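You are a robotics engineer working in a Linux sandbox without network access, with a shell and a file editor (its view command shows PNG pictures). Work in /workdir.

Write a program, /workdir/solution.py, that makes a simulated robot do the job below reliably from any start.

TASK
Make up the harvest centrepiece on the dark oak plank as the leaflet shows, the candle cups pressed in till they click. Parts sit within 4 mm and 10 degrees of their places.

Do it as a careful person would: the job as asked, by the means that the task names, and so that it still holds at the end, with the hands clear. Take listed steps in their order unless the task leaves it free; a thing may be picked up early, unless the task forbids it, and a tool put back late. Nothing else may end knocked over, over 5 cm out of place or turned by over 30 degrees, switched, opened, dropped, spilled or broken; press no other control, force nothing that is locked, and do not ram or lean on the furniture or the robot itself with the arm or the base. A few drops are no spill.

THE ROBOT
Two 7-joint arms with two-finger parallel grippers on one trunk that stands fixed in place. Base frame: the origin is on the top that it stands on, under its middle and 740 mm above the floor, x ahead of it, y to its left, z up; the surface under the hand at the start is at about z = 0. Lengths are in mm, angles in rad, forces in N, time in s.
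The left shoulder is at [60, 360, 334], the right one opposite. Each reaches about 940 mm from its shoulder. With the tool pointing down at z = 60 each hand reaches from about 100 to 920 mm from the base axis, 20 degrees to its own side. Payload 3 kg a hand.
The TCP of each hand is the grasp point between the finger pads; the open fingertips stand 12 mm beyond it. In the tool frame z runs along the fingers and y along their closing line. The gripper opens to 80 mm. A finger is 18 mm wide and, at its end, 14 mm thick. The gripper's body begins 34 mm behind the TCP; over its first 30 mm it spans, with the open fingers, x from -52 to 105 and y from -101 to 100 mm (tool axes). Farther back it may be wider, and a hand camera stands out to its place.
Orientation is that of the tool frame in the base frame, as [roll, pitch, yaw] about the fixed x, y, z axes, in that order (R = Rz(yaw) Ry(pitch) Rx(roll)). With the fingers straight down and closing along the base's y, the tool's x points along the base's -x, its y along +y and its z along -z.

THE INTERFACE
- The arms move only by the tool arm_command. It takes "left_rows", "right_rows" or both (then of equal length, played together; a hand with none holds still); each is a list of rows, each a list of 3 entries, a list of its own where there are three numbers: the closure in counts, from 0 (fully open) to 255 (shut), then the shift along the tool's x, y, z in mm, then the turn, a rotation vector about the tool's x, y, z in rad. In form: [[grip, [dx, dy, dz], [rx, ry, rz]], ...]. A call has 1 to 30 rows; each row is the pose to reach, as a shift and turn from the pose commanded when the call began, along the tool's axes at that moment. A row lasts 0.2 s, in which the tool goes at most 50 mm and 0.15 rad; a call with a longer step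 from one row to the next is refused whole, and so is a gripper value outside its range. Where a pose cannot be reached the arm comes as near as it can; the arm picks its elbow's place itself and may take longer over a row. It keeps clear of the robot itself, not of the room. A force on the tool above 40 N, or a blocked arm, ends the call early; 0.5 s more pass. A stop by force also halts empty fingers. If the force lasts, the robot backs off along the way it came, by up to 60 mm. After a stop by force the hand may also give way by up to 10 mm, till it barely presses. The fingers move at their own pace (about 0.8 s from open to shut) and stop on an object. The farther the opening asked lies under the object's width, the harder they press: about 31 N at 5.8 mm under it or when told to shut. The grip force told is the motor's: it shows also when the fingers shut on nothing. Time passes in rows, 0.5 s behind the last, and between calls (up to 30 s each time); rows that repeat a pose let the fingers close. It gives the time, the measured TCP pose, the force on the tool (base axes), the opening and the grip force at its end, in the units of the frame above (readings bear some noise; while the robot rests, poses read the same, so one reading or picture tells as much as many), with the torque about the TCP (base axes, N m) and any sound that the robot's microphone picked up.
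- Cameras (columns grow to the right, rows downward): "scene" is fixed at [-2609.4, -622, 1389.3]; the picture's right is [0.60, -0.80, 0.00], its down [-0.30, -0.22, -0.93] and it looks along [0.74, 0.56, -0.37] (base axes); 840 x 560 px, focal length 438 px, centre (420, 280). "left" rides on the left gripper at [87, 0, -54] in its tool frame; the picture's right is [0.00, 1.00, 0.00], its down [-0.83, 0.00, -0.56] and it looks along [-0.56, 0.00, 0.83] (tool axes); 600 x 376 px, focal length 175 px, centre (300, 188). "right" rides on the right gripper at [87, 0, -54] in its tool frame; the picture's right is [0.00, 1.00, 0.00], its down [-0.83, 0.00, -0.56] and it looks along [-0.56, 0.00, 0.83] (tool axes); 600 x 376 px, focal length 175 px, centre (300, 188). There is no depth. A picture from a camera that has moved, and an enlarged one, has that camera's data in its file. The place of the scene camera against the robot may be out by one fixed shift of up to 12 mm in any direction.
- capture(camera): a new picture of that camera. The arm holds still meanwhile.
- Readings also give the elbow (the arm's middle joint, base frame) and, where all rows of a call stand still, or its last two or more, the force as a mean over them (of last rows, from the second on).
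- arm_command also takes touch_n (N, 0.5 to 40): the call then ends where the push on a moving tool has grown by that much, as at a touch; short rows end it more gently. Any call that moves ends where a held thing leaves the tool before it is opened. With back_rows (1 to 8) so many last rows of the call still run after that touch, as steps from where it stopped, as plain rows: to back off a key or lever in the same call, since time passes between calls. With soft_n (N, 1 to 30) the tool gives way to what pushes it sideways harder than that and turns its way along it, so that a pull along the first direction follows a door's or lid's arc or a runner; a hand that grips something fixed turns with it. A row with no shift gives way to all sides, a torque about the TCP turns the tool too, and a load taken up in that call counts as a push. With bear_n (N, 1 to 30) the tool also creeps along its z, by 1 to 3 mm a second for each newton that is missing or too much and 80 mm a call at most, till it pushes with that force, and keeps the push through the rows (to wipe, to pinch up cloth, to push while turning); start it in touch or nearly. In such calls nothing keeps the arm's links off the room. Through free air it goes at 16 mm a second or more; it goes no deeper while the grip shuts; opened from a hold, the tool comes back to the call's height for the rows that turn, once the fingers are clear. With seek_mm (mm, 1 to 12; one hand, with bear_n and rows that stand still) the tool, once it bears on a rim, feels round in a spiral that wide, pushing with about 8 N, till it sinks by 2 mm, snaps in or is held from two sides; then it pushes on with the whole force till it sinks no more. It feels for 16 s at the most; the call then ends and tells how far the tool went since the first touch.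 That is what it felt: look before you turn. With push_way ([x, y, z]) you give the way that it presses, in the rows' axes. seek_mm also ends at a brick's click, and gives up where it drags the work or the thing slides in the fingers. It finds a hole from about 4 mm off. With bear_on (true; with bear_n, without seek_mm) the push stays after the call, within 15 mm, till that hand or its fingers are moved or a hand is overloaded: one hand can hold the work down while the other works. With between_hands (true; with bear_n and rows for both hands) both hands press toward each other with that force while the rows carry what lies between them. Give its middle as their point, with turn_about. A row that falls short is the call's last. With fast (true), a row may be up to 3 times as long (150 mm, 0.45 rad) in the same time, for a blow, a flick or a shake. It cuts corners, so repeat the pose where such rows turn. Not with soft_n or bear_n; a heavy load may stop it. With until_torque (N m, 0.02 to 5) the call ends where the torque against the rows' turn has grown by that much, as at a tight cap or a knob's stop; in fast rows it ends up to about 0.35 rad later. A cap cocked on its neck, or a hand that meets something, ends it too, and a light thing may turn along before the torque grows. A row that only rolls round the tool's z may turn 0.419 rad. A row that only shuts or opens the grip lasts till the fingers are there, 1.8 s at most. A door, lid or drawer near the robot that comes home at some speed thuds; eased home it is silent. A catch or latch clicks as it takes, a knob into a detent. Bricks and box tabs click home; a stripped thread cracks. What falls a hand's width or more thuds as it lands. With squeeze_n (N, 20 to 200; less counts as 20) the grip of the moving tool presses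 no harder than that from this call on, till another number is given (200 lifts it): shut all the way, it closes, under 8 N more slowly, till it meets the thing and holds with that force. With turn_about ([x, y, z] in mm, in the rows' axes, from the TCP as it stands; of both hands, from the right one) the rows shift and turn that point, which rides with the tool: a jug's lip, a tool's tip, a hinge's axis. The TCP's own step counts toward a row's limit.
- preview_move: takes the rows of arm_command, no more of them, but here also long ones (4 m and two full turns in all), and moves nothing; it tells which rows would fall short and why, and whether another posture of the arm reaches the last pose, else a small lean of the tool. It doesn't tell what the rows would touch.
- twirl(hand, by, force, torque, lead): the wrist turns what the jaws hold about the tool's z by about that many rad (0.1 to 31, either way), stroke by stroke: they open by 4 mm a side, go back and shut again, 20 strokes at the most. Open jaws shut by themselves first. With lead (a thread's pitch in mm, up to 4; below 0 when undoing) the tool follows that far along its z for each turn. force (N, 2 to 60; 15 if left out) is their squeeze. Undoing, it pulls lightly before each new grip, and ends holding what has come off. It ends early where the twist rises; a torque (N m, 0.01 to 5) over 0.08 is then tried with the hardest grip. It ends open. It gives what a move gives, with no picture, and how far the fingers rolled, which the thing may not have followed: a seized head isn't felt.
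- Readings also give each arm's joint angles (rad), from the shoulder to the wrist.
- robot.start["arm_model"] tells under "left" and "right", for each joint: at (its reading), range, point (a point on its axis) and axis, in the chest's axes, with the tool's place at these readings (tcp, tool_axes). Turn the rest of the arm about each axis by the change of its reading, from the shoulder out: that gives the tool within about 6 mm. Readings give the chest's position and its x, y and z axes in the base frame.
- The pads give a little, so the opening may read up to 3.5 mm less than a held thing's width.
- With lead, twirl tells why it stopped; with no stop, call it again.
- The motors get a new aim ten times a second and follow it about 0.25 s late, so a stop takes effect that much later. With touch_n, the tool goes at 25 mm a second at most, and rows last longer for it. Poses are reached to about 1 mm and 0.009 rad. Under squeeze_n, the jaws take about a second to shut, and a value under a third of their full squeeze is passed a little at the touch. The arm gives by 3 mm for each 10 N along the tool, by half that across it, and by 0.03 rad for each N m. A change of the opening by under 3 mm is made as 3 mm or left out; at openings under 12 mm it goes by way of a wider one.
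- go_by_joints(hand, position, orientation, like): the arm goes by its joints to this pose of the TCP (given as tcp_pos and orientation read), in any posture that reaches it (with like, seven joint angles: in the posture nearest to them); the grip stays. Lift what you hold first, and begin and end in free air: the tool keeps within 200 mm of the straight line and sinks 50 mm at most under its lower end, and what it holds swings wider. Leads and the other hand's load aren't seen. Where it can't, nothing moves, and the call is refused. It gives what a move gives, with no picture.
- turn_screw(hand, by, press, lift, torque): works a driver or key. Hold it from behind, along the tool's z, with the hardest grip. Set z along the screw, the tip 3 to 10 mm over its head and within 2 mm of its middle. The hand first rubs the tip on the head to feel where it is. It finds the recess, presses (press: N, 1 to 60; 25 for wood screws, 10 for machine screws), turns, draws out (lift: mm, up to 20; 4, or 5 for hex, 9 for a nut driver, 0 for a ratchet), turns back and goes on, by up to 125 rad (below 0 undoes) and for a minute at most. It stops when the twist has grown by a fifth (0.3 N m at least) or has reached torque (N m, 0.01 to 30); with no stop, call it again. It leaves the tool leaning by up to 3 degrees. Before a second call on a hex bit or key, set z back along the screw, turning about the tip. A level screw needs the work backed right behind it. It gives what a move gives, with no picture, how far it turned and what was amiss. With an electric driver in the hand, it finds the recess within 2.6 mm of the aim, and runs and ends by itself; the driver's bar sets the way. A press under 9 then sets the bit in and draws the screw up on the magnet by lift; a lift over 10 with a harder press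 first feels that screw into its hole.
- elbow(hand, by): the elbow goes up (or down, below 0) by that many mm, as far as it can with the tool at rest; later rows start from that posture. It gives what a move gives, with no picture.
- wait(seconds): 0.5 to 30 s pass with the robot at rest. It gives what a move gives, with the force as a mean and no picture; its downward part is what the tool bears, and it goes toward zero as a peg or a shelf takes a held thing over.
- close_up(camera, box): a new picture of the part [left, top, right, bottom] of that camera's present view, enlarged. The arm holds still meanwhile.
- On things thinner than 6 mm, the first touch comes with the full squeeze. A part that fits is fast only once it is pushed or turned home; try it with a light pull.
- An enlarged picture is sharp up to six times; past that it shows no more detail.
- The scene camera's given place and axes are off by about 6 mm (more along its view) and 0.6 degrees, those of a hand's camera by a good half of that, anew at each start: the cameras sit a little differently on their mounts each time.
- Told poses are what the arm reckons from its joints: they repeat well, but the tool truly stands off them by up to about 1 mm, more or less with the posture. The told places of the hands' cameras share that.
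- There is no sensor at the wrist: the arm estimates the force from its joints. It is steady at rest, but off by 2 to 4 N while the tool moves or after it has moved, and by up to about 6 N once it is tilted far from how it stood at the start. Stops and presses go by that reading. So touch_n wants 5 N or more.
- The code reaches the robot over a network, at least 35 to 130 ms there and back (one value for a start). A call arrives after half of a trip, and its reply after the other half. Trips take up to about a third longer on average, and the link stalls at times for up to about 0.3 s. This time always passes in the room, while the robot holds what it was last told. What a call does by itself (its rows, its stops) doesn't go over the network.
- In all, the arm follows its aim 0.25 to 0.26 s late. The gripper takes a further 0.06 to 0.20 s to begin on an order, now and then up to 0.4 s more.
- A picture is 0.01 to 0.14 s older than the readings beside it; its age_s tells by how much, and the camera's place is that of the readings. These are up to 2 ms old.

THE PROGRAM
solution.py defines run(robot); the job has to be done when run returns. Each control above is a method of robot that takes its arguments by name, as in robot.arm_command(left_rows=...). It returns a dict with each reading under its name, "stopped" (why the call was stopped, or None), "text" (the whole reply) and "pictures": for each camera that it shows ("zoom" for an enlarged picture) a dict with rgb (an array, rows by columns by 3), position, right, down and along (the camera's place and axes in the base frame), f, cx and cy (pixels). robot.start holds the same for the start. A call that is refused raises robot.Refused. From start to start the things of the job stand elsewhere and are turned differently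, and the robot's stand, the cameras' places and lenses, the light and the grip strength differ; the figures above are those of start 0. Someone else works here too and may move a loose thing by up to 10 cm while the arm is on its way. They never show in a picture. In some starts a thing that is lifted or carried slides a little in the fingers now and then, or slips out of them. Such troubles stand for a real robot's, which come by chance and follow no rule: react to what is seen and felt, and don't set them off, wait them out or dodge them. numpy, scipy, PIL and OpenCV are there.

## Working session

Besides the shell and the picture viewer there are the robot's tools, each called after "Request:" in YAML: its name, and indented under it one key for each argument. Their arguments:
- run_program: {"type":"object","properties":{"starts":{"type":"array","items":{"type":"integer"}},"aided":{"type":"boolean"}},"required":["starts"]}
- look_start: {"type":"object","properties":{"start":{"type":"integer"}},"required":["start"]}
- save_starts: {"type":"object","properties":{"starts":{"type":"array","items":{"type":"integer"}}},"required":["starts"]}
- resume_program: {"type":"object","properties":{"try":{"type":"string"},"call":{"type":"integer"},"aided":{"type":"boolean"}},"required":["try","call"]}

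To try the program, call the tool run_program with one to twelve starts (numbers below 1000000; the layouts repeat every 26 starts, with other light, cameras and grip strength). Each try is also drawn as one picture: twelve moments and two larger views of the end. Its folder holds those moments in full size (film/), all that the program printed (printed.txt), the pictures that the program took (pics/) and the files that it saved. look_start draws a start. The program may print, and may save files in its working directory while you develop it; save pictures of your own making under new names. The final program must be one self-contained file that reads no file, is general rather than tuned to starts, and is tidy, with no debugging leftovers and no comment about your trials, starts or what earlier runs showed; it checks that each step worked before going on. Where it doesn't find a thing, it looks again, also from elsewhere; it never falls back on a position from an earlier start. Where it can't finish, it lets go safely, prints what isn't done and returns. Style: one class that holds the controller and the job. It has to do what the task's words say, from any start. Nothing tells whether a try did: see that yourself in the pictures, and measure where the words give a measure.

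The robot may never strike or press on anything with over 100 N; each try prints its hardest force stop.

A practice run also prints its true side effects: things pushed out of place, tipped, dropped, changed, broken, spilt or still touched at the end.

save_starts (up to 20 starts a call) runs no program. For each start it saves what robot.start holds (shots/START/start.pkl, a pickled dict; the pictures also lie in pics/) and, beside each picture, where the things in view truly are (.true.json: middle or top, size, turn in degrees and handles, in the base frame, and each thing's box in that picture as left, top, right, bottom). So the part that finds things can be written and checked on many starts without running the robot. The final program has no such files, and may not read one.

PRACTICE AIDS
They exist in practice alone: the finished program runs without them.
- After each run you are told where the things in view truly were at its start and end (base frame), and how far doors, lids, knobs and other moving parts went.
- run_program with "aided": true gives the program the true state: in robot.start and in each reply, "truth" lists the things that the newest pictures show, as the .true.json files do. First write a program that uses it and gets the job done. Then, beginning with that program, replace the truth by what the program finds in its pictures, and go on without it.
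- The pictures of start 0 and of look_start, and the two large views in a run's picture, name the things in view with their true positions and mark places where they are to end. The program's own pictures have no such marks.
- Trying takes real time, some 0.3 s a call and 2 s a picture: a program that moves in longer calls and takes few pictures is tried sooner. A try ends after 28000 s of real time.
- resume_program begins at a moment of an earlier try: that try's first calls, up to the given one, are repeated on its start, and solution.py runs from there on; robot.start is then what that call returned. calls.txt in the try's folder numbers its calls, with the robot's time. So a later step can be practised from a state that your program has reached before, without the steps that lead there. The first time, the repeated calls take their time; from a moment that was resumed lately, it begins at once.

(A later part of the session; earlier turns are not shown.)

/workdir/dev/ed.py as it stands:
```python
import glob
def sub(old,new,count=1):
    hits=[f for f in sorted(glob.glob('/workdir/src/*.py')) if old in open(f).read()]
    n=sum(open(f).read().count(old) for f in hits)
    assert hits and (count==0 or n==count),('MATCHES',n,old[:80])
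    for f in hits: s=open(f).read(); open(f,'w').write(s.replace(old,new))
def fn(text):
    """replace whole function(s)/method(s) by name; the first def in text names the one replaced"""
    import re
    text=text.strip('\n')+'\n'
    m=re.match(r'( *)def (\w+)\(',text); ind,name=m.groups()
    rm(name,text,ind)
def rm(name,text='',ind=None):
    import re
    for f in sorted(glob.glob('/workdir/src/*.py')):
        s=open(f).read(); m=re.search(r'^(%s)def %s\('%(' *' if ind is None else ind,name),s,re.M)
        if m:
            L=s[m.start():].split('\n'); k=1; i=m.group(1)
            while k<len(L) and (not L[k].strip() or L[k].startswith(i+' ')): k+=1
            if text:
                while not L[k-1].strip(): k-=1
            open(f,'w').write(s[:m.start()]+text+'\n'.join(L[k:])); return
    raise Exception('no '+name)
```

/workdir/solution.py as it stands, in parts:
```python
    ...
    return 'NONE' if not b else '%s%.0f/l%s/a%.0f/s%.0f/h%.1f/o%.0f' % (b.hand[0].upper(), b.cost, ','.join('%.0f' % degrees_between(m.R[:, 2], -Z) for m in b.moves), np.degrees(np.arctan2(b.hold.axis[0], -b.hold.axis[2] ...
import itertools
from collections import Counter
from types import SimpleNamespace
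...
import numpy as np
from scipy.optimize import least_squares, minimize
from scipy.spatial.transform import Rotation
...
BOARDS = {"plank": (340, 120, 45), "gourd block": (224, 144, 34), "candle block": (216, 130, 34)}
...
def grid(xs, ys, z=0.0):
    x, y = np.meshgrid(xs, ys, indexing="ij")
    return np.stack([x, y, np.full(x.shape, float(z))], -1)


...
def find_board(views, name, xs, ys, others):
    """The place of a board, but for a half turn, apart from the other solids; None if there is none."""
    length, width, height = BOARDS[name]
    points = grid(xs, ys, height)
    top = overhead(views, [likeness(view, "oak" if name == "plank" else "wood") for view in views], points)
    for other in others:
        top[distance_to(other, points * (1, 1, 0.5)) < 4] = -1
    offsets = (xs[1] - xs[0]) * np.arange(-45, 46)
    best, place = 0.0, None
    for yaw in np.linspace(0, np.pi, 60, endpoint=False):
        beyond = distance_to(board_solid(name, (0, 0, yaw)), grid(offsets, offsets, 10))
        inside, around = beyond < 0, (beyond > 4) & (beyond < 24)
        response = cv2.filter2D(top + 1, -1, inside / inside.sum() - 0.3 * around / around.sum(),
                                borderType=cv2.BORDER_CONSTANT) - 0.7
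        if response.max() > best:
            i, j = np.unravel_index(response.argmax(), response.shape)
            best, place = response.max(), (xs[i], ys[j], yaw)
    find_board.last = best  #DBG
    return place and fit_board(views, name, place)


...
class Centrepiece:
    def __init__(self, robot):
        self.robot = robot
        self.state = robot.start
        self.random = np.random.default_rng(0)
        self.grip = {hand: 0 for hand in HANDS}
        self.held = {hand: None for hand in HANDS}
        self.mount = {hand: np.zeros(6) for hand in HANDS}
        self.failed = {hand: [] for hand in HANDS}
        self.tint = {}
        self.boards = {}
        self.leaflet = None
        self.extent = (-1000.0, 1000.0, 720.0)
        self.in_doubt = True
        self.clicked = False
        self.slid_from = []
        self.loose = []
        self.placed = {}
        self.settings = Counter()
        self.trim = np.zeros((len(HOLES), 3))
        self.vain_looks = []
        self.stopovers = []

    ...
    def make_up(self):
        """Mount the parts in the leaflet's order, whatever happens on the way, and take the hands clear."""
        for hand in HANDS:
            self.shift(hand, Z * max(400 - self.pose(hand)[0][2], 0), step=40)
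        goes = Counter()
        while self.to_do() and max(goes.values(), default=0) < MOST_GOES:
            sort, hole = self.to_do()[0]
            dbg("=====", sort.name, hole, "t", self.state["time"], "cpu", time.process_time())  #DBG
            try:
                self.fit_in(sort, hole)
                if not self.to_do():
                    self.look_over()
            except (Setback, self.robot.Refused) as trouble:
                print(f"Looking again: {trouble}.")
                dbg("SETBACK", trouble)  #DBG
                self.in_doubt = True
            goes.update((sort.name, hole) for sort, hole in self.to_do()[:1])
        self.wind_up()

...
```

```bash
cd /workdir && cat dev/build.sh dev/dbg.py | head -60 && cat > dev/tidy.sh <<'EOF'
#!/bin/sh
# tidy build -> $1 (default /workdir/dev/tidy.py)
cd /workdir
cat src/*.py | grep -v '#DBG$' | python3 -c "
import sys,re
t=sys.stdin.read()
t=re.sub(r'\n{4,}','\n\n\n',t).rstrip()+'\n'
sys.stdout.write(t)" > ${1:-dev/tidy.py}
EOF
sh dev/tidy.sh && cat > dev/lint.py <<'EOF'
import ast,sys,re,collections,builtins
src=open(sys.argv[1]).read(); tree=ast.parse(src)
loads=collections.Counter(n.id for n in ast.walk(tree) if isinstance(n,ast.Name) and isinstance(n.ctx,ast.Load))
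attrs=collections.Counter(n.attr for n in ast.walk(tree) if isinstance(n,ast.Attribute) and isinstance(n.ctx,ast.Load))
top=set()
for n in tree.body:
    names=[]
    if isinstance(n,(ast.FunctionDef,ast.ClassDef)): names=[n.name]
    elif isinstance(n,ast.Assign): names=[m.id for t in n.targets for m in ast.walk(t) if isinstance(m,ast.Name)]
    elif isinstance(n,(ast.Import,ast.ImportFrom)): names=[(a.asname or a.name) for a in n.names]
    for k in names:
        if k in top: print("redefined",k)
        top.add(k)
        if not loads[k]: print("unused top",k)
    if isinstance(n,ast.ClassDef):
        for m in n.body:
            if isinstance(m,ast.FunctionDef) and not attrs[m.name]: print("unused method",m.name)
for n in ast.walk(tree):
    if isinstance(n,ast.Attribute) and isinstance(n.ctx,ast.Store) and not attrs[n.attr]: print("unread attr",n.attr,n.lineno)
    if isinstance(n,ast.Call) and getattr(n.func,'id','')=='SimpleNamespace':
        for k in n.keywords:
            if k.arg and not attrs[k.arg]: print("unread field",k.arg,n.lineno)
    if isinstance(n,ast.FunctionDef):
        l={m.id for m in ast.walk(n) if isinstance(m,ast.Name) and isinstance(m.ctx,ast.Load)}
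        s={m.id for m in ast.walk(n) if isinstance(m,ast.Name) and isinstance(m.ctx,ast.Store)}|{a.arg for a in ast.walk(n) if isinstance(a,ast.arg)}
        for k in s-l-{'_'}: print("unused local",n.name,k)
allst={m.id for m in ast.walk(tree) if isinstance(m,ast.Name) and isinstance(m.ctx,ast.Store)}|{a.arg for a in ast.walk(tree) if isinstance(a,ast.arg)}|{m.name for m in ast.walk(tree) if isinstance(m,ast.FunctionDef)}
for k in loads:
    if k not in top|allst and not hasattr(builtins,k): print("undefined",k)
for i,l in enumerate(src.splitlines(),1):
    if len(l)>120: print("long",i,len(l))
    if l!=l.rstrip(): print("trailing",i)
print(len(src.splitlines()),"lines")
EOF
python3 dev/lint.py dev/tidy.py; grep -n "#" dev/tidy.py | grep -v "# ----" | cut -c1-170
```

```text
cd /workdir; cat dev/dbg.py src/*.py > solution.py; cp solution.py dev/sol.py; for f in "$@"; do cat $f >> solution.py; done
import os; os.environ["OPENBLAS_NUM_THREADS"]="1"
import sys, time, pickle
import numpy as np
np.set_printoptions(precision=2, suppress=True, linewidth=200)
_T0 = time.time(); _N = [0]
def dbg(*a):
    print("[%4d]" % (time.time() - _T0), *[round(float(v), 2) if isinstance(v, (float, np.floating)) else v for v in a], file=open("log.txt", "a"), flush=True)
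def dump(name, obj):
    _N[0] += 1
    pickle.dump(obj, open("d%03d_%s.pkl" % (_N[0], name), "wb"))
    return _N[0]
def slim(views):
    from types import SimpleNamespace
    return [SimpleNamespace(**{**vars(v), 'hues': None, 'likeness': {}, 'plain': None, 'foreign': None, 'tint': (hues(v.rgb) - v.hues)[:, :1, :1].copy()}) for v in views]
def show(b):
    return 'NONE' if not b else '%s%.0f/l%s/a%.0f/s%.0f/h%.1f/o%.0f' % (b.hand[0].upper(), b.cost, ','.join('%.0f' % degrees_between(m.R[:, 2], -Z) for m in b.moves), np.degrees(np.arctan2(b.hold.axis[0], -b.hold.axis[2])), np.degrees(np.arcsin(b.hold.axis[1])), b.hold.cost, b.moves[0].opening - b.hold.width) + "/w%.0f" % b.hold.width
unused top minimize
unused method __init__
unused top run
unused local find_board width
unused local find_board length
unused local check_seat axis
undefined trouble
1928 lines
111:REST = np.array([0.75, -0.7, -0.95, 2.0, -0.6, 1.7, -0.6])  # the hand up and aside, the shoulder edge-on to the work
113:# Balls that cover the links of the right arm, each in its joint's frame; the left is its mirror image.
126:KEEP_OUT = [solid((60, y, 0), (104, 165), rounding=25) for y in (-360, 360)]  # the robot lets no hand in there
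249:PLANK_LEEWAY = 37  # how far the plank may be slid to make room at a hole
250:PLANK_SPREAD = 95  # how far from its middle the plank's weight bears, on average
298:# The leaflet's steps: which sort of part goes to which of the plank's holes.
369:# Each colour as margins that must all be positive, in the logs of red/green (a), green/blue (b)
370:# and green (v), all taken against those of the bench top.
660:            maps[0] = np.minimum(maps[0], 4 * maps[0])  # the small stem's outline counts for more
792:RUN_UP = 12  # mm of free travel before a push
793:SWIVELS = (0, 0.4, -0.4, 0.7, -0.7, 0.95, -0.95)  # closing fingers turn a slender part square to their pads
930:MOST_GOES = 20  # at one part
931:MOST_SETTINGS = 6  # of a posy that leans
```

```bash
cd /workdir && cat > /tmp/e.py <<'EOF'
import sys
sys.path.insert(0,'/workdir/dev')
from ed import *
sub('''import itertools
from collections import Counter''','''"""Make up the harvest centrepiece on the oak plank: candle cups, heather posies, candles and gourds, in that order.

The hands' cameras survey the bench and are calibrated on the plank's holes. Each part is then looked at closely,
picked up (and laid down again, if it needs another grip), measured in the fingers by the other hand's camera,
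lowered into its hole by feel and checked there. After any setback the bench is surveyed anew.
"""

import itertools
from collections import Counter''')
sub("from scipy.optimize import least_squares, minimize","from scipy.optimize import least_squares")
sub('''    length, width, height = BOARDS[name]
    points = grid(xs, ys, height)
''','''    points = grid(xs, ys, BOARDS[name][2])
''')
sub('''        self.state = robot.start
''','''        self.state = robot.start
        self.troubles = (Setback, robot.Refused, ValueError, cv2.error)  # the last two: a fit to pictures fails
''')
sub("except (Setback, self.robot.Refused) as trouble:","except self.troubles as trouble:",2)
EOF
python3 /tmp/e.py && sh dev/tidy.sh && python3 dev/lint.py dev/tidy.py && sh dev/build.sh && python3 -c "import solution" && grep -n "self.troubles" solution.py
```

```text
unused method __init__
unused top run
unused local check_seat axis
undefined trouble
1935 lines
968:        self.troubles = (Setback, robot.Refused, ValueError, cv2.error)  # the last two: a fit to pictures fails
1965:            except self.troubles as trouble:
1979:            except self.troubles as trouble:
```

Request:
run_program:
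  starts: [127,128,129,130,131,132,133,134,136,137,140,141]

```text
start 127: the program ran to its end; ended at 1934 s after 1011 calls; force stops 0; side effects: none; picture: runs/081_start127/film.png
truly, at the start (base frame, mm): oak plank middle [269.0, -200.0, 23.0], turned 104.0 degrees; short candle middle [318.0, 125.0, 63.0], turned -109.0 degrees; tall candle middle [343.0, 196.0, 83.0], turned -109.0 degrees; short candle middle [294.0, 54.0, 63.0], turned -109.0 degrees; white gourd middle [124.0, -509.0, 24.0], turned -48.0 degrees; orange gourd middle [396.0, -523.0, 23.0], turned -38.0 degrees; green gourd middle [440.0, -195.0, 20.0], turned 11.0 degrees; striped gourd middle [436.0, -359.0, 31.0], turned 38.0 degrees; heather posy middle [457.0, -681.0, 14.0], turned 105.0 degrees; heather posy middle [278.0, -423.0, 36.0], turned -74.0 degrees; candle cup middle [456.0, 51.0, 21.0], turned -125.0 degrees; candle cup middle [464.0, -130.0, 21.0], turned 91.0 degrees; candle cup middle [185.0, 102.0, 17.0], turned 29.0 degrees; centrepiece leaflet middle [615.0, -251.0, 133.0], turned -92.0 degrees; gourd block middle [258.0, -554.0, 17.0], turned -93.0 degrees; candle block middle [285.0, 136.0, 17.0], turned -109.0 degrees
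truly, at the end (base frame, mm): oak plank middle [269.0, -200.0, 23.0], turned 104.0 degrees; short candle middle [211.0, -81.0, 107.0], turned 62.0 degrees; tall candle middle [242.0, -207.0, 127.0], turned 11.0 degrees; short candle middle [274.0, -333.0, 106.0], turned 67.0 degrees; white gourd middle [328.0, -314.0, 53.0], turned -59.0 degrees; orange gourd middle [308.0, -233.0, 51.0], turned 1.0 degrees; green gourd middle [288.0, -152.0, 58.0], turned -168.0 degrees; striped gourd middle [268.0, -71.0, 54.0], turned 152.0 degrees; heather posy middle [227.0, -146.0, 81.0], turned 5.0 degrees; heather posy middle [258.0, -269.0, 81.0], turned -161.0 degrees; candle cup middle [210.0, -81.0, 51.0], turned -131.0 degrees; candle cup middle [274.0, -333.0, 50.0], turned -30.0 degrees; candle cup middle [242.0, -207.0, 51.0], turned 45.0 degrees

start 128: the program ran to its end; ended at 1931 s after 1043 calls; force stops 0; side effects: none; picture: runs/081_start128/film.png
truly, at the start (base frame, mm): oak plank middle [332.0, 126.0, 23.0], turned -90.0 degrees; short candle middle [404.0, 455.0, 63.0], turned -113.0 degrees; tall candle middle [433.0, 524.0, 83.0], turned -113.0 degrees; short candle middle [376.0, 386.0, 63.0], turned -113.0 degrees; white gourd middle [293.0, -386.0, 30.0], turned 141.0 degrees; orange gourd middle [208.0, -8.0, 28.0], turned 17.0 degrees; green gourd middle [460.0, -242.0, 28.0], turned -22.0 degrees; heather posy middle [463.0, -120.0, 14.0], turned 16.0 degrees; heather posy middle [129.0, -125.0, 14.0], turned 138.0 degrees; candle cup middle [229.0, 426.0, 21.0], turned -22.0 degrees; candle cup middle [188.0, 171.0, 21.0], turned -127.0 degrees; candle cup middle [456.0, 165.0, 21.0], turned -163.0 degrees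; centrepiece leaflet middle [638.0, 10.0, 133.0], turned -94.0 degrees; candle block middle [372.0, 469.0, 17.0], turned -113.0 degrees; gourd block middle [325.0, -235.0, 17.0], turned -90.0 degrees
truly, at the end (base frame, mm): oak plank middle [332.0, 126.0, 23.0], turned -89.0 degrees; short candle middle [361.0, -4.0, 107.0], turned -16.0 degrees; tall candle middle [360.0, 126.0, 126.0], turned 157.0 degrees; short candle middle [359.0, 257.0, 107.0], turned -117.0 degrees; white gourd middle [301.0, 250.0, 53.0], turned 45.0 degrees; orange gourd middle [302.0, 168.0, 51.0], turned 176.0 degrees; green gourd middle [303.0, 84.0, 58.0], turned 129.0 degrees; striped gourd middle [303.0, 1.0, 54.0], turned -162.0 degrees; heather posy middle [360.0, 191.0, 81.0], turned 137.0 degrees; heather posy middle [361.0, 62.0, 81.0], turned 161.0 degrees; candle cup middle [361.0, -4.0, 51.0], turned -69.0 degrees; candle cup middle [360.0, 126.0, 50.0], turned 123.0 degrees; candle cup middle [358.0, 256.0, 51.0], turned -101.0 degrees

start 129: the program ran to its end; ended at 1674 s after 876 calls; force stops 0; side effects: none; picture: runs/081_start129/film.png
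truly, at the start (base frame, mm): oak plank middle [286.0, -39.0, 23.0], turned -172.0 degrees; short candle middle [284.0, 223.0, 63.0], turned -95.0 degrees; tall candle middle [291.0, 297.0, 83.0], turned -95.0 degrees; short candle middle [277.0, 148.0, 63.0], turned -95.0 degrees; white gourd middle [437.0, -449.0, 30.0], turned -159.0 degrees; green gourd middle [487.0, -351.0, 28.0], turned -160.0 degrees; striped gourd middle [313.0, -575.0, 31.0], turned -13.0 degrees; heather posy middle [151.0, -595.0, 14.0], turned -162.0 degrees; heather posy middle [491.0, -541.0, 14.0], turned 16.0 degrees; candle cup middle [429.0, 262.0, 21.0], turned -137.0 degrees; candle cup middle [278.0, 389.0, 21.0], turned -25.0 degrees; centrepiece leaflet middle [617.0, -80.0, 133.0], turned -83.0 degrees; gourd block middle [325.0, -435.0, 17.0], turned -90.0 degrees
truly, at the end (base frame, mm): oak plank middle [286.0, -39.0, 23.0], turned -172.0 degrees; short candle middle [161.0, -87.0, 107.0], turned 56.0 degrees; tall candle middle [290.0, -67.0, 126.0], turned 69.0 degrees; short candle middle [419.0, -48.0, 106.0], turned -6.0 degrees; white gourd middle [405.0, 9.0, 53.0], turned -111.0 degrees; orange gourd middle [323.0, -3.0, 51.0], turned -116.0 degrees; green gourd middle [240.0, -16.0, 58.0], turned 31.0 degrees; striped gourd middle [158.0, -29.0, 54.0], turned 19.0 degrees; heather posy middle [226.0, -76.0, 81.0], turned -152.0 degrees; heather posy middle [355.0, -58.0, 81.0], turned 63.0 degrees; candle cup middle [418.0, -48.0, 50.0], turned 45.0 degrees; candle cup middle [290.0, -67.0, 50.0], turned -173.0 degrees; candle cup middle [161.0, -86.0, 51.0], turned -98.0 degrees

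start 130: the program ran to its end; ended at 2071 s after 1258 calls; force stops 0; side effects: none; picture: runs/081_start130/film.png
truly, at the start (base frame, mm): oak plank middle [310.0, -100.0, 23.0], turned -90.0 degrees; short candle middle [301.0, 265.0, 63.0], turned -104.0 degrees; tall candle middle [319.0, 338.0, 83.0], turned -104.0 degrees; short candle middle [283.0, 193.0, 63.0], turned -104.0 degrees; white gourd middle [207.0, -531.0, 30.0], turned 167.0 degrees; orange gourd middle [456.0, -191.0, 28.0], turned 14.0 degrees; green gourd middle [222.0, -129.0, 27.0], turned -79.0 degrees; striped gourd middle [282.0, -611.0, 31.0], turned -96.0 degrees; heather posy middle [460.0, -427.0, 14.0], turned 9.0 degrees; heather posy middle [474.0, -296.0, 14.0], turned -122.0 degrees; candle cup middle [441.0, 292.0, 21.0], turned 160.0 degrees; candle cup middle [455.0, -78.0, 21.0], turned -109.0 degrees; centrepiece leaflet middle [643.0, -32.0, 133.0], turned -94.0 degrees; gourd block middle [325.0, -435.0, 17.0], turned -90.0 degrees; candle block middle [267.0, 274.0, 17.0], turned -104.0 degrees
truly, at the end (base frame, mm): oak plank middle [310.0, -100.0, 23.0], turned -90.0 degrees; short candle middle [527.0, -359.0, 55.0], turned -48.0 degrees; tall candle middle [337.0, -100.0, 126.0], turned 22.0 degrees; short candle middle [339.0, 31.0, 107.0], turned 76.0 degrees; white gourd middle [281.0, 25.0, 53.0], turned -49.0 degrees; orange gourd middle [280.0, -57.0, 51.0], turned -136.0 degrees; green gourd middle [280.0, -142.0, 58.0], turned -56.0 degrees; striped gourd middle [280.0, -225.0, 54.0], turned 174.0 degrees; heather posy middle [338.0, -166.0, 81.0], turned -69.0 degrees; heather posy middle [338.0, -35.0, 81.0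], turned -15.0 degrees; candle cup middle [338.0, -230.0, 51.0], turned -137.0 degrees; candle cup middle [338.0, -100.0, 50.0], turned -90.0 degrees; candle cup middle [338.0, 30.0, 51.0], turned 111.0 degrees
Looking again: the short candle doesn't sit at its place.
Looking again: min() iterable argument is empty.
Looking again: min() iterable argument is empty.
Looking again: min() iterable argument is empty.
Looking again: min() iterable argument is empty.
Looking again: min() iterable argument is empty.
Looking again: min() iterable argument is empty.
Looking again: min() iterable argument is empty.
Looking again: min() iterable argument is empty.
Looking again: min() iterable argument is empty.
Looking again: min() iterable argument is empty.
Looking again: min() iterable argument is empty.
Looking again: min() iterable argument is empty.
Looking again: min() iterable argument is empty.
Looking again: min() iterable argument is empty.
Looking again: min() iterable argument is empty.
Looking again: min() iterable argument is empty.
Looking again: min() iterable argument is empty.
Looking again: min() iterable argument is empty.
Not done: the short candle in hole 5.

start 131: the program ran to its end; ended at 1781 s after 949 calls; force stops 0; side effects: none; picture: runs/081_start131/film.png
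truly, at the start (base frame, mm): oak plank middle [292.0, -54.0, 23.0], turned -147.0 degrees; short candle middle [360.0, 230.0, 63.0], turned -90.0 degrees; tall candle middle [360.0, 305.0, 83.0], turned -90.0 degrees; short candle middle [360.0, 155.0, 63.0], turned -90.0 degrees; white gourd middle [438.0, -447.0, 30.0], turned -67.0 degrees; orange gourd middle [213.0, -279.0, 28.0], turned 93.0 degrees; green gourd middle [302.0, -571.0, 29.0], turned -169.0 degrees; striped gourd middle [429.0, -250.0, 31.0], turned -22.0 degrees; heather posy middle [552.0, -407.0, 14.0], turned -52.0 degrees; candle cup middle [397.0, 380.0, 21.0], turned 10.0 degrees; candle cup middle [210.0, 160.0, 21.0], turned 72.0 degrees; candle cup middle [197.0, 237.0, 21.0], turned 18.0 degrees; centrepiece leaflet middle [630.0, -54.0, 133.0], turned -90.0 degrees; gourd block middle [325.0, -435.0, 17.0], turned -90.0 degrees
truly, at the end (base frame, mm): oak plank middle [292.0, -54.0, 23.0], turned -147.0 degrees; short candle middle [199.0, -150.0, 106.0], turned 137.0 degrees; tall candle middle [307.0, -77.0, 127.0], turned 77.0 degrees; short candle middle [416.0, -7.0, 107.0], turned 5.0 degrees; white gourd middle [380.0, 40.0, 53.0], turned 9.0 degrees; orange gourd middle [310.0, -7.0, 51.0], turned -114.0 degrees; green gourd middle [240.0, -52.0, 58.0], turned -117.0 degrees; striped gourd middle [171.0, -98.0, 54.0], turned 22.0 degrees; heather posy middle [253.0, -114.0, 81.0], turned 53.0 degrees; heather posy middle [362.0, -42.0, 81.0], turned 139.0 degrees; candle cup middle [199.0, -149.0, 50.0], turned 54.0 degrees; candle cup middle [416.0, -7.0, 51.0], turned 121.0 degrees; candle cup middle [307.0, -78.0, 51.0], turned 115.0 degrees
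Looking again: the tall candle is not where it was.

start 132: the program ran to its end; ended at 1983 s after 1078 calls; force stops 0; side effects: none; picture: runs/081_start132/film.png
truly, at the start (base frame, mm): oak plank middle [296.0, 224.0, 23.0], turned -90.0 degrees; short candle middle [385.0, 578.0, 63.0], turned -78.0 degrees; tall candle middle [370.0, 652.0, 83.0], turned -78.0 degrees; short candle middle [400.0, 505.0, 63.0], turned -78.0 degrees; white gourd middle [200.0, -251.0, 30.0], turned 84.0 degrees; orange gourd middle [186.0, 215.0, 28.0], turned -61.0 degrees; green gourd middle [182.0, -67.0, 29.0], turned 6.0 degrees; heather posy middle [104.0, -63.0, 14.0], turned 2.0 degrees; heather posy middle [438.0, 23.0, 14.0], turned 54.0 degrees; candle cup middle [243.0, 679.0, 21.0], turned -38.0 degrees; candle cup middle [232.0, 577.0, 21.0], turned -169.0 degrees; candle cup middle [471.0, 468.0, 21.0], turned -127.0 degrees; centrepiece leaflet middle [631.0, 153.0, 133.0], turned -89.0 degrees; candle block middle [351.0, 571.0, 17.0], turned -78.0 degrees; gourd block middle [325.0, -135.0, 17.0], turned -90.0 degrees
truly, at the end (base frame, mm): oak plank middle [332.0, 224.0, 23.0], turned -96.0 degrees; short candle middle [345.0, 92.0, 107.0], turned -169.0 degrees; tall candle middle [360.0, 221.0, 126.0], turned -126.0 degrees; short candle middle [374.0, 350.0, 106.0], turned -10.0 degrees; white gourd middle [316.0, 351.0, 53.0], turned 162.0 degrees; orange gourd middle [307.0, 269.0, 51.0], turned 169.0 degrees; green gourd middle [298.0, 186.0, 58.0], turned -3.0 degrees; striped gourd middle [289.0, 103.0, 54.0], turned 120.0 degrees; heather posy middle [353.0, 156.0, 81.0], turned 37.0 degrees; heather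 posy middle [366.0, 285.0, 81.0], turned -11.0 degrees; candle cup middle [346.0, 92.0, 51.0], turned 104.0 degrees; candle cup middle [360.0, 221.0, 50.0], turned 136.0 degrees; candle cup middle [374.0, 350.0, 50.0], turned -132.0 degrees; corner post middle [430.0, -704.0, 42.0], turned 0.0 degrees; price slate middle [305.0, -625.0, 39.0], turned -90.0 degrees

start 133: the program ran to its end; ended at 1788 s after 944 calls; force stops 0; side effects: none; picture: runs/081_start133/film.png
truly, at the start (base frame, mm): oak plank middle [324.0, -87.0, 23.0], turned -89.0 degrees; short candle middle [400.0, 271.0, 63.0], turned -84.0 degrees; tall candle middle [392.0, 346.0, 83.0], turned -84.0 degrees; short candle middle [408.0, 197.0, 63.0], turned -84.0 degrees; white gourd middle [373.0, -335.0, 24.0], turned -154.0 degrees; orange gourd middle [428.0, -143.0, 28.0], turned 174.0 degrees; green gourd middle [361.0, -481.0, 23.0], turned 149.0 degrees; striped gourd middle [89.0, -482.0, 26.0], turned 82.0 degrees; heather posy middle [178.0, -128.0, 14.0], turned -171.0 degrees; heather posy middle [205.0, -625.0, 14.0], turned 97.0 degrees; candle cup middle [207.0, 306.0, 21.0], turned 116.0 degrees; candle cup middle [447.0, 100.0, 21.0], turned -78.0 degrees; candle cup middle [211.0, 63.0, 21.0], turned -86.0 degrees; centrepiece leaflet middle [621.0, -126.0, 133.0], turned -82.0 degrees; gourd block middle [248.0, -478.0, 17.0], turned -115.0 degrees
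truly, at the end (base frame, mm): oak plank middle [324.0, -87.0, 23.0], turned -89.0 degrees; short candle middle [355.0, -217.0, 106.0], turned 169.0 degrees; tall candle middle [352.0, -86.0, 127.0], turned 54.0 degrees; short candle middle [350.0, 44.0, 107.0], turned 20.0 degrees; white gourd middle [293.0, 37.0, 53.0], turned 14.0 degrees; orange gourd middle [294.0, -46.0, 51.0], turned 10.0 degrees; green gourd middle [295.0, -130.0, 58.0], turned 146.0 degrees; striped gourd middle [297.0, -212.0, 54.0], turned 100.0 degrees; heather posy middle [351.0, -22.0, 81.0], turned 168.0 degrees; heather posy middle [352.0, -152.0, 81.0], turned 65.0 degrees; candle cup middle [354.0, -217.0, 50.0], turned -168.0 degrees; candle cup middle [350.0, 43.0, 51.0], turned 134.0 degrees; candle cup middle [352.0, -87.0, 51.0], turned -79.0 degrees

start 134: the program ran to its end; ended at 2636 s after 1559 calls; force stops 0; side effects: none; picture: runs/081_start134/film.png
truly, at the start (base frame, mm): oak plank middle [309.0, 193.0, 23.0], turned -134.0 degrees; short candle middle [329.0, 493.0, 63.0], turned -92.0 degrees; tall candle middle [332.0, 568.0, 83.0], turned -92.0 degrees; short candle middle [327.0, 418.0, 63.0], turned -92.0 degrees; white gourd middle [462.0, -198.0, 30.0], turned -33.0 degrees; orange gourd middle [376.0, -42.0, 17.0], turned 177.0 degrees; green gourd middle [348.0, -419.0, 28.0], turned 126.0 degrees; striped gourd middle [442.0, -318.0, 31.0], turned 35.0 degrees; heather posy middle [145.0, -77.0, 14.0], turned 117.0 degrees; heather posy middle [198.0, -263.0, 14.0], turned -163.0 degrees; candle cup middle [456.0, 450.0, 21.0], turned -43.0 degrees; candle cup middle [321.0, 649.0, 21.0], turned -144.0 degrees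; candle cup middle [451.0, 558.0, 21.0], turned -38.0 degrees; centrepiece leaflet middle [632.0, 197.0, 133.0], turned -91.0 degrees; candle block middle [294.0, 494.0, 17.0], turned -92.0 degrees; gourd block middle [325.0, -185.0, 17.0], turned -90.0 degrees
truly, at the end (base frame, mm): oak plank middle [309.0, 193.0, 23.0], turned -134.0 degrees; short candle middle [239.0, 79.0, 106.0], turned 169.0 degrees; tall candle middle [335.0, 172.0, 128.0], turned -141.0 degrees; short candle middle [420.0, 266.0, 107.0], turned -21.0 degrees; white gourd middle [375.0, 303.0, 53.0], turned 40.0 degrees; orange gourd middle [317.0, 244.0, 51.0], turned 69.0 degrees; green gourd middle [258.0, 184.0, 58.0], turned 52.0 degrees; striped gourd middle [201.0, 124.0, 54.0], turned -99.0 degrees; heather posy middle [375.0, 221.0, 81.0], turned 175.0 degrees; heather posy middle [283.0, 124.0, 81.0], turned -83.0 degrees; candle cup middle [420.0, 266.0, 51.0], turned -122.0 degrees; candle cup middle [238.0, 80.0, 50.0], turned 88.0 degrees; candle cup middle [329.0, 173.0, 51.0], turned -15.0 degrees
Looking again: the green gourd is not in the fingers.
Looking again: the tall candle doesn't sit at its place.
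Looking again: the tall candle is not where it was.
Looking again: the tall candle is not where it was.
Looking again: the tall candle is not where it was.
Looking again: the tall candle is not where it was.
Looking again: the tall candle is not where it was.
Looking again: the tall candle is not where it was.
Looking again: the tall candle is not where it was.
Looking again: the tall candle is not where it was.
Looking again: the tall candle is not where it was.
Looking again: the tall candle is not where it was.
Looking again: the tall candle is not where it was.
Looking again: the tall candle is not where it was.
Looking again: the tall candle is not where it was.
Looking again: the tall candle is not where it was.
Looking again: the tall candle is not where it was.
Looking again: the tall candle is not where it was.
Looking again: the tall candle is not where it was.
Looking again: the tall candle is not where it was.
Not done: the tall candle in hole 3.

start 136: the program ran to its end; ended at 1784 s after 940 calls; force stops 0; side effects: none; picture: runs/081_start136/film.png
truly, at the start (base frame, mm): oak plank middle [306.0, 195.0, 23.0], turned -90.0 degrees; short candle middle [342.0, 543.0, 63.0], turned -89.0 degrees; tall candle middle [341.0, 618.0, 83.0], turned -89.0 degrees; short candle middle [344.0, 468.0, 63.0], turned -89.0 degrees; white gourd middle [232.0, -237.0, 18.0], turned -96.0 degrees; orange gourd middle [492.0, -108.0, 23.0], turned 72.0 degrees; green gourd middle [455.0, -64.0, 29.0], turned 117.0 degrees; heather posy middle [457.0, 142.0, 14.0], turned -90.0 degrees; heather posy middle [187.0, -209.0, 14.0], turned -59.0 degrees; candle cup middle [190.0, 264.0, 21.0], turned 130.0 degrees; candle cup middle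 [452.0, 453.0, 21.0], turned 108.0 degrees; centrepiece leaflet middle [641.0, 253.0, 133.0], turned -93.0 degrees; candle block middle [308.0, 543.0, 17.0], turned -89.0 degrees; gourd block middle [323.0, -107.0, 17.0], turned -94.0 degrees
truly, at the end (base frame, mm): oak plank middle [306.0, 195.0, 23.0], turned -90.0 degrees; short candle middle [335.0, 65.0, 107.0], turned -167.0 degrees; tall candle middle [334.0, 196.0, 127.0], turned -170.0 degrees; short candle middle [335.0, 326.0, 107.0], turned -33.0 degrees; white gourd middle [276.0, 320.0, 53.0], turned -56.0 degrees; orange gourd middle [276.0, 238.0, 51.0], turned -35.0 degrees; green gourd middle [277.0, 153.0, 58.0], turned 13.0 degrees; striped gourd middle [276.0, 70.0, 54.0], turned -123.0 degrees; heather posy middle [334.0, 260.0, 81.0], turned -90.0 degrees; heather posy middle [334.0, 130.0, 81.0], turned -105.0 degrees; candle cup middle [334.0, 65.0, 51.0], turned -48.0 degrees; candle cup middle [334.0, 325.0, 51.0], turned 139.0 degrees; candle cup middle [334.0, 195.0, 51.0], turned 64.0 degrees; corner post middle [430.0, -704.0, 42.0], turned 0.0 degrees; price slate middle [305.0, -625.0, 39.0], turned -90.0 degrees

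start 137: the program ran to its end; ended at 1923 s after 945 calls; force stops 0; side effects: none; picture: runs/081_start137/film.png
truly, at the start (base frame, mm): oak plank middle [260.0, -50.0, 23.0], turned -90.0 degrees; short candle middle [323.0, 283.0, 63.0], turned -80.0 degrees; tall candle middle [310.0, 357.0, 83.0], turned -80.0 degrees; short candle middle [336.0, 209.0, 63.0], turned -80.0 degrees; white gourd middle [420.0, -453.0, 30.0], turned -95.0 degrees; orange gourd middle [147.0, -496.0, 28.0], turned -9.0 degrees; green gourd middle [264.0, -255.0, 20.0], turned 7.0 degrees; striped gourd middle [454.0, -298.0, 26.0], turned -160.0 degrees; heather posy middle [448.0, -57.0, 20.0], turned -76.0 degrees; heather posy middle [388.0, -166.0, 14.0], turned 48.0 degrees; candle cup middle [372.0, 163.0, 17.0], turned -167.0 degrees; candle cup middle [159.0, 246.0, 21.0], turned 32.0 degrees; centrepiece leaflet middle [597.0, -19.0, 133.0], turned -92.0 degrees; gourd block middle [320.0, -397.0, 17.0], turned -89.0 degrees; candle block middle [289.0, 277.0, 17.0], turned -80.0 degrees
truly, at the end (base frame, mm): oak plank middle [260.0, -50.0, 23.0], turned -90.0 degrees; short candle middle [289.0, -180.0, 107.0], turned 161.0 degrees; tall candle middle [288.0, -50.0, 126.0], turned -47.0 degrees; short candle middle [288.0, 79.0, 106.0], turned -15.0 degrees; white gourd middle [230.0, 76.0, 53.0], turned 103.0 degrees; orange gourd middle [230.0, -8.0, 51.0], turned -107.0 degrees; green gourd middle [230.0, -92.0, 58.0], turned -137.0 degrees; striped gourd middle [230.0, -175.0, 54.0], turned -63.0 degrees; heather posy middle [288.0, -115.0, 81.0], turned -85.0 degrees; heather posy middle [288.0, 14.0, 81.0], turned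 -25.0 degrees; candle cup middle [288.0, -180.0, 51.0], turned -44.0 degrees; candle cup middle [288.0, 80.0, 50.0], turned 90.0 degrees; candle cup middle [288.0, -50.0, 50.0], turned 114.0 degrees

start 140: the program ran to its end; ended at 1927 s after 994 calls; force stops 0; side effects: none; picture: runs/081_start140/film.png
truly, at the start (base frame, mm): oak plank middle [248.0, -129.0, 23.0], turned 19.0 degrees; short candle middle [229.0, 124.0, 63.0], turned -108.0 degrees; tall candle middle [252.0, 195.0, 83.0], turned -108.0 degrees; short candle middle [206.0, 52.0, 63.0], turned -108.0 degrees; white gourd middle [281.0, -628.0, 23.0], turned 55.0 degrees; orange gourd middle [224.0, -365.0, 28.0], turned -83.0 degrees; green gourd middle [640.0, -520.0, 28.0], turned -134.0 degrees; striped gourd middle [434.0, -330.0, 31.0], turned 117.0 degrees; heather posy middle [391.0, -633.0, 14.0], turned 148.0 degrees; heather posy middle [576.0, -406.0, 14.0], turned -57.0 degrees; candle cup middle [320.0, 392.0, 21.0], turned -177.0 degrees; candle cup middle [359.0, 50.0, 21.0], turned 105.0 degrees; candle cup middle [84.0, 74.0, 21.0], turned 89.0 degrees; centrepiece leaflet middle [585.0, 14.0, 133.0], turned -78.0 degrees; gourd block middle [325.0, -435.0, 17.0], turned -90.0 degrees
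truly, at the end (base frame, mm): oak plank middle [240.0, -95.0, 23.0], turned 13.0 degrees; short candle middle [361.0, -39.0, 106.0], turned 81.0 degrees; tall candle middle [234.0, -68.0, 127.0], turned 0.0 degrees; short candle middle [108.0, -96.0, 107.0], turned -53.0 degrees; white gourd middle [125.0, -151.0, 53.0], turned -176.0 degrees; orange gourd middle [206.0, -133.0, 51.0], turned -151.0 degrees; green gourd middle [287.0, -115.0, 58.0], turned -68.0 degrees; striped gourd middle [369.0, -96.0, 54.0], turned 53.0 degrees; heather posy middle [297.0, -53.0, 81.0], turned 77.0 degrees; heather posy middle [170.0, -81.0, 81.0], turned -57.0 degrees; candle cup middle [361.0, -39.0, 50.0], turned -150.0 degrees; candle cup middle [234.0, -67.0, 51.0], turned 84.0 degrees; candle cup middle [107.0, -96.0, 51.0], turned 77.0 degrees
Looking again: the fingers didn't get round the candle cup.

start 141: the program ran to its end; ended at 2376 s after 1215 calls; force stops 1, the hardest at 40 N; side effects: none; picture: runs/081_start141/film.png
truly, at the start (base frame, mm): oak plank middle [266.0, 161.0, 23.0], turned -83.0 degrees; short candle middle [403.0, 523.0, 63.0], turned -94.0 degrees; tall candle middle [408.0, 598.0, 83.0], turned -94.0 degrees; short candle middle [398.0, 448.0, 63.0], turned -94.0 degrees; orange gourd middle [426.0, 27.0, 28.0], turned 87.0 degrees; green gourd middle [495.0, -361.0, 28.0], turned -174.0 degrees; striped gourd middle [445.0, -66.0, 31.0], turned 40.0 degrees; heather posy middle [480.0, -216.0, 14.0], turned -24.0 degrees; candle cup middle [408.0, 243.0, 21.0], turned 13.0 degrees; candle cup middle [454.0, 356.0, 21.0], turned -92.0 degrees; centrepiece leaflet middle [621.0, 148.0, 133.0],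 turned -90.0 degrees; candle block middle [368.0, 526.0, 17.0], turned -94.0 degrees; gourd block middle [315.0, -178.0, 17.0], turned -88.0 degrees
truly, at the end (base frame, mm): oak plank middle [306.0, 165.0, 23.0], turned -92.0 degrees; short candle middle [331.0, 33.0, 106.0], turned -163.0 degrees; tall candle middle [334.0, 163.0, 126.0], turned -91.0 degrees; short candle middle [338.0, 293.0, 108.0], turned -29.0 degrees; white gourd middle [279.0, 290.0, 53.0], turned -143.0 degrees; orange gourd middle [277.0, 208.0, 51.0], turned -45.0 degrees; green gourd middle [275.0, 124.0, 58.0], turned -19.0 degrees; striped gourd middle [273.0, 41.0, 54.0], turned 158.0 degrees; heather posy middle [333.0, 100.0, 81.0], turned -116.0 degrees; heather posy middle [336.0, 230.0, 81.0], turned -178.0 degrees; candle cup middle [331.0, 34.0, 50.0], turned -98.0 degrees; candle cup middle [338.0, 294.0, 52.0], turned 41.0 degrees; candle cup middle [334.0, 164.0, 50.0], turned -114.0 degrees
Looking again: the heather posy is not in the fingers.
Looking again: the striped gourd is not where it was.
Looking again: the striped gourd is not in the fingers.
```

```bash
cd /workdir && grep -n -E "verify|final|SETBACK|=====" runs/081_start130/log.txt | cut -c1-150 | sed -n '14,52p'; L=$(grep -n SETBACK runs/081_start130/log.txt | head -1 | cut -d: -f1); sed -n "$((L-3)),$((L+14))p" runs/081_start130/log.txt | cut -c1-200
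```

```text
163:[1052] verify short candle [0.06 1.19 0.23] 0.25 fit 0.85 23
164:[1052] ===== white gourd 5 t 998.0 cpu 101.26
176:[1132] verify white gourd [ 0.09 -0.11  0.21] 0.58 fit 0.83 26
177:[1132] ===== orange gourd 6 t 1096.3 cpu 105.83
189:[1225] verify orange gourd [0.16 0.85 0.2 ] 1.11 fit 0.93 29
190:[1225] ===== green gourd 7 t 1206.0 cpu 112.63
198:[1284] ===== green gourd 7 t 1279.4 cpu 119.93
213:[1407] verify green gourd [ 0.4  -0.82 -0.72] 0.59 fit 0.66 33
214:[1407] ===== striped gourd 8 t 1400.3 cpu 142.23
227:[1507] verify striped gourd [-0.38 -0.37  0.05] 0.57 fit 0.7 36
228:[1512] final heather posy 0.39
229:[1513] final heather posy 0.19
231:[1518] verify heather posy [-0.58 -0.67 -0.  ] 0.32 fit 0.5 37
232:[1520] final tall candle 0.45
233:[1520] final short candle 0.59
234:[1520] final short candle 0.1
236:[1523] verify short candle [6.09 3.84 0.81] 7.0 fit 0.79 38
237:[1523] SETBACK the short candle doesn't sit at its place
238:[1523] ===== short candle 4 t 1539.1 cpu 151.29
249:[1573] SETBACK min() iterable argument is empty
250:[1573] ===== short candle 4 t 1602.6 cpu 157.52
254:[1605] SETBACK min() iterable argument is empty
255:[1605] ===== short candle 4 t 1627.5 cpu 159.3
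259:[1639] SETBACK min() iterable argument is empty
260:[1639] ===== short candle 4 t 1653.5 cpu 161.17
264:[1672] SETBACK min() iterable argument is empty
265:[1672] ===== short candle 4 t 1678.0 cpu 163.06
269:[1710] SETBACK min() iterable argument is empty
270:[1710] ===== short candle 4 t 1706.5 cpu 164.87
274:[1747] SETBACK min() iterable argument is empty
275:[1747] ===== short candle 4 t 1734.2 cpu 166.84
279:[1782] SETBACK min() iterable argument is empty
280:[1782] ===== short candle 4 t 1760.7 cpu 168.71
284:[1817] SETBACK min() iterable argument is empty
285:[1817] ===== short candle 4 t 1788.2 cpu 170.65
289:[1852] SETBACK min() iterable argument is empty
290:[1852] ===== short candle 4 t 1815.1 cpu 172.64
294:[1887] SETBACK min() iterable argument is empty
295:[1887] ===== short candle 4 t 1842.6 cpu 174.51
[1520] final short candle 0.1
[1523]   anchor NONE [124, 125]
[1523] verify short candle [6.09 3.84 0.81] 7.0 fit 0.79 38
[1523] SETBACK the short candle doesn't sit at its place
[1523] ===== short candle 4 t 1539.1 cpu 151.29
[1542] stock 39
[1542] extent (np.float64(-730.0), np.float64(530.0), np.float64(780.0))
[1544]   anchor NONE [126, 127, 128, 129, 130, 131, 132, 133, 134, 135]
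[1544]   spot short candle [302.68 267.12  63.  ] tilt 0.0 fit -0.84 -0.84
[1544]   spot short candle [284.21 194.44  63.  ] tilt 0.0 fit -0.83 -0.83
[1546]   spot short candle [ 344.08 -223.15  108.96] tilt 7.5 fit 0.36 0.36
[1554] examine short candle [ 344.32 -225.47  108.8 ] [ 0.23 -2.32 -0.16] tilt 8.58 fit 0.69 40
[1558] direct 0 21 [0] R3/l11,8/a-8/s0/h0.0/o18/w21
[1563]   check 139 0.29 0.76
[1569]   shut 20.5 30.6 [ 0.38 -0.23  0.4 ] [-2.6  -1.1   0.01]
[1573] SETBACK min() iterable argument is empty
[1573] ===== short candle 4 t 1602.6 cpu 157.52
[1603] stock 41
```

```bash
cd /workdir && grep -n -E "verify|final|SETBACK|=====" runs/081_start134/log.txt | cut -c1-150 | sed -n '8,42p'; L=$(grep -n SETBACK runs/081_start134/log.txt | sed -n 2p | cut -d: -f1); sed -n "$((L-3)),$((L+18))p" runs/081_start134/log.txt | cut -c1-200
```

```text
117:[ 793] ===== heather posy 3 t 642.7 cpu 101.72
130:[ 888] verify heather posy [-0.01 -1.27  0.82] 2.29 fit 0.5 15
132:[ 888] ===== tall candle 2 t 762.8 cpu 109.65
144:[ 989] verify tall candle [ 0.06 -0.56  0.79] 0.19 fit 0.62 18
145:[ 989] ===== short candle 0 t 875.4 cpu 122.83
158:[1063] verify short candle [ 0.07 -0.73  1.  ] 0.3 fit 0.85 21
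159:[1063] ===== short candle 4 t 968.1 cpu 127.34
172:[1140] verify short candle [ 0.72 -0.71  0.51] 0.63 fit 0.91 24
173:[1140] ===== white gourd 5 t 1055.9 cpu 131.53
185:[1227] verify white gourd [ 0.12 -0.28 -0.02] 0.5 fit 0.69 27
186:[1227] ===== orange gourd 6 t 1163.8 cpu 136.6
199:[1307] ===== orange gourd 6 t 1260.8 cpu 142.85
211:[1389] verify orange gourd [ 0.35  0.19 -0.66] 0.73 fit 0.93 32
212:[1389] ===== green gourd 7 t 1364.9 cpu 147.79
219:[1427] SETBACK the green gourd is not in the fingers
220:[1427] ===== green gourd 7 t 1409.8 cpu 153.05
239:[1581] verify green gourd [-0.08  0.38 -0.61] 0.94 fit 0.71 37
240:[1581] ===== striped gourd 8 t 1570.8 cpu 170.54
253:[1664] verify striped gourd [ 0.69  0.15 -0.37] 2.91 fit 0.77 40
254:[1671] final heather posy 0.1
256:[1677] verify heather posy [0.52 1.4  2.18] 0.61 fit 0.63 41
257:[1677] final heather posy 0.14
259:[1684] verify heather posy [-0.43 -1.08  2.39] 2.54 fit 0.51 42
260:[1684] final tall candle 0.15
262:[1691] verify tall candle [ 5.8  -1.83 -1.13] 4.71 fit 0.63 43
263:[1691] SETBACK the tall candle doesn't sit at its place
264:[1691] ===== tall candle 2 t 1710.9 cpu 177.75
273:[1739] SETBACK the tall candle is not where it was
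274:[1739] ===== tall candle 2 t 1767.7 cpu 188.53
283:[1785] SETBACK the tall candle is not where it was
284:[1785] ===== tall candle 2 t 1821.2 cpu 200.15
293:[1827] SETBACK the tall candle is not where it was
294:[1827] ===== tall candle 2 t 1870.6 cpu 211.71
303:[1875] SETBACK the tall candle is not where it was
304:[1875] ===== tall candle 2 t 1924.0 cpu 223.17
[1684] final tall candle 0.15
[1690]   anchor NONE [144, 145]
[1691] verify tall candle [ 5.8  -1.83 -1.13] 4.71 fit 0.63 43
[1691] SETBACK the tall candle doesn't sit at its place
[1691] ===== tall candle 2 t 1710.9 cpu 177.75
[1712] stock 44
[1712] extent (np.float64(-480.0), np.float64(775.0), np.float64(780.0))
[1714]   anchor NONE [146, 147, 148, 149, 150, 151, 152, 153, 154, 155]
[1715]   spot tall candle [332.66 568.78  83.  ] tilt 0.0 fit -0.51 -0.51
[1718]   spot tall candle [516.86 422.32  10.59] tilt 90.19 fit 0.17 0.17
[1719]   spot tall candle [602.35 646.89  50.48] tilt 54.43 fit 0.11 0.11
[1720]   spot tall candle [ 668.43 -388.37   54.78] tilt 49.76 fit 0.01 0.01
[1739] examine tall candle [509.93 442.48   8.63] [-6.94 20.16 -1.97] tilt 90.02 fit 0.06 45
[1739] SETBACK the tall candle is not where it was
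[1739] ===== tall candle 2 t 1767.7 cpu 188.53
[1758] stock 46
[1758] extent (np.float64(-480.0), np.float64(775.0), np.float64(780.0))
[1759]   anchor NONE [159, 160, 161, 162, 163, 164, 165, 166, 167, 168]
[1760]   spot tall candle [332.58 568.87  83.  ] tilt 0.0 fit -0.6 -0.6
[1764]   spot tall candle [603.5  658.08  43.62] tilt 122.98 fit 0.15 0.15
[1765]   spot tall candle [516.41 419.28  11.12] tilt 90.65 fit 0.16 -0.14
[1767]   spot tall candle [517.88 424.22  10.64] tilt 90.14 fit 0.16 -0.14
```

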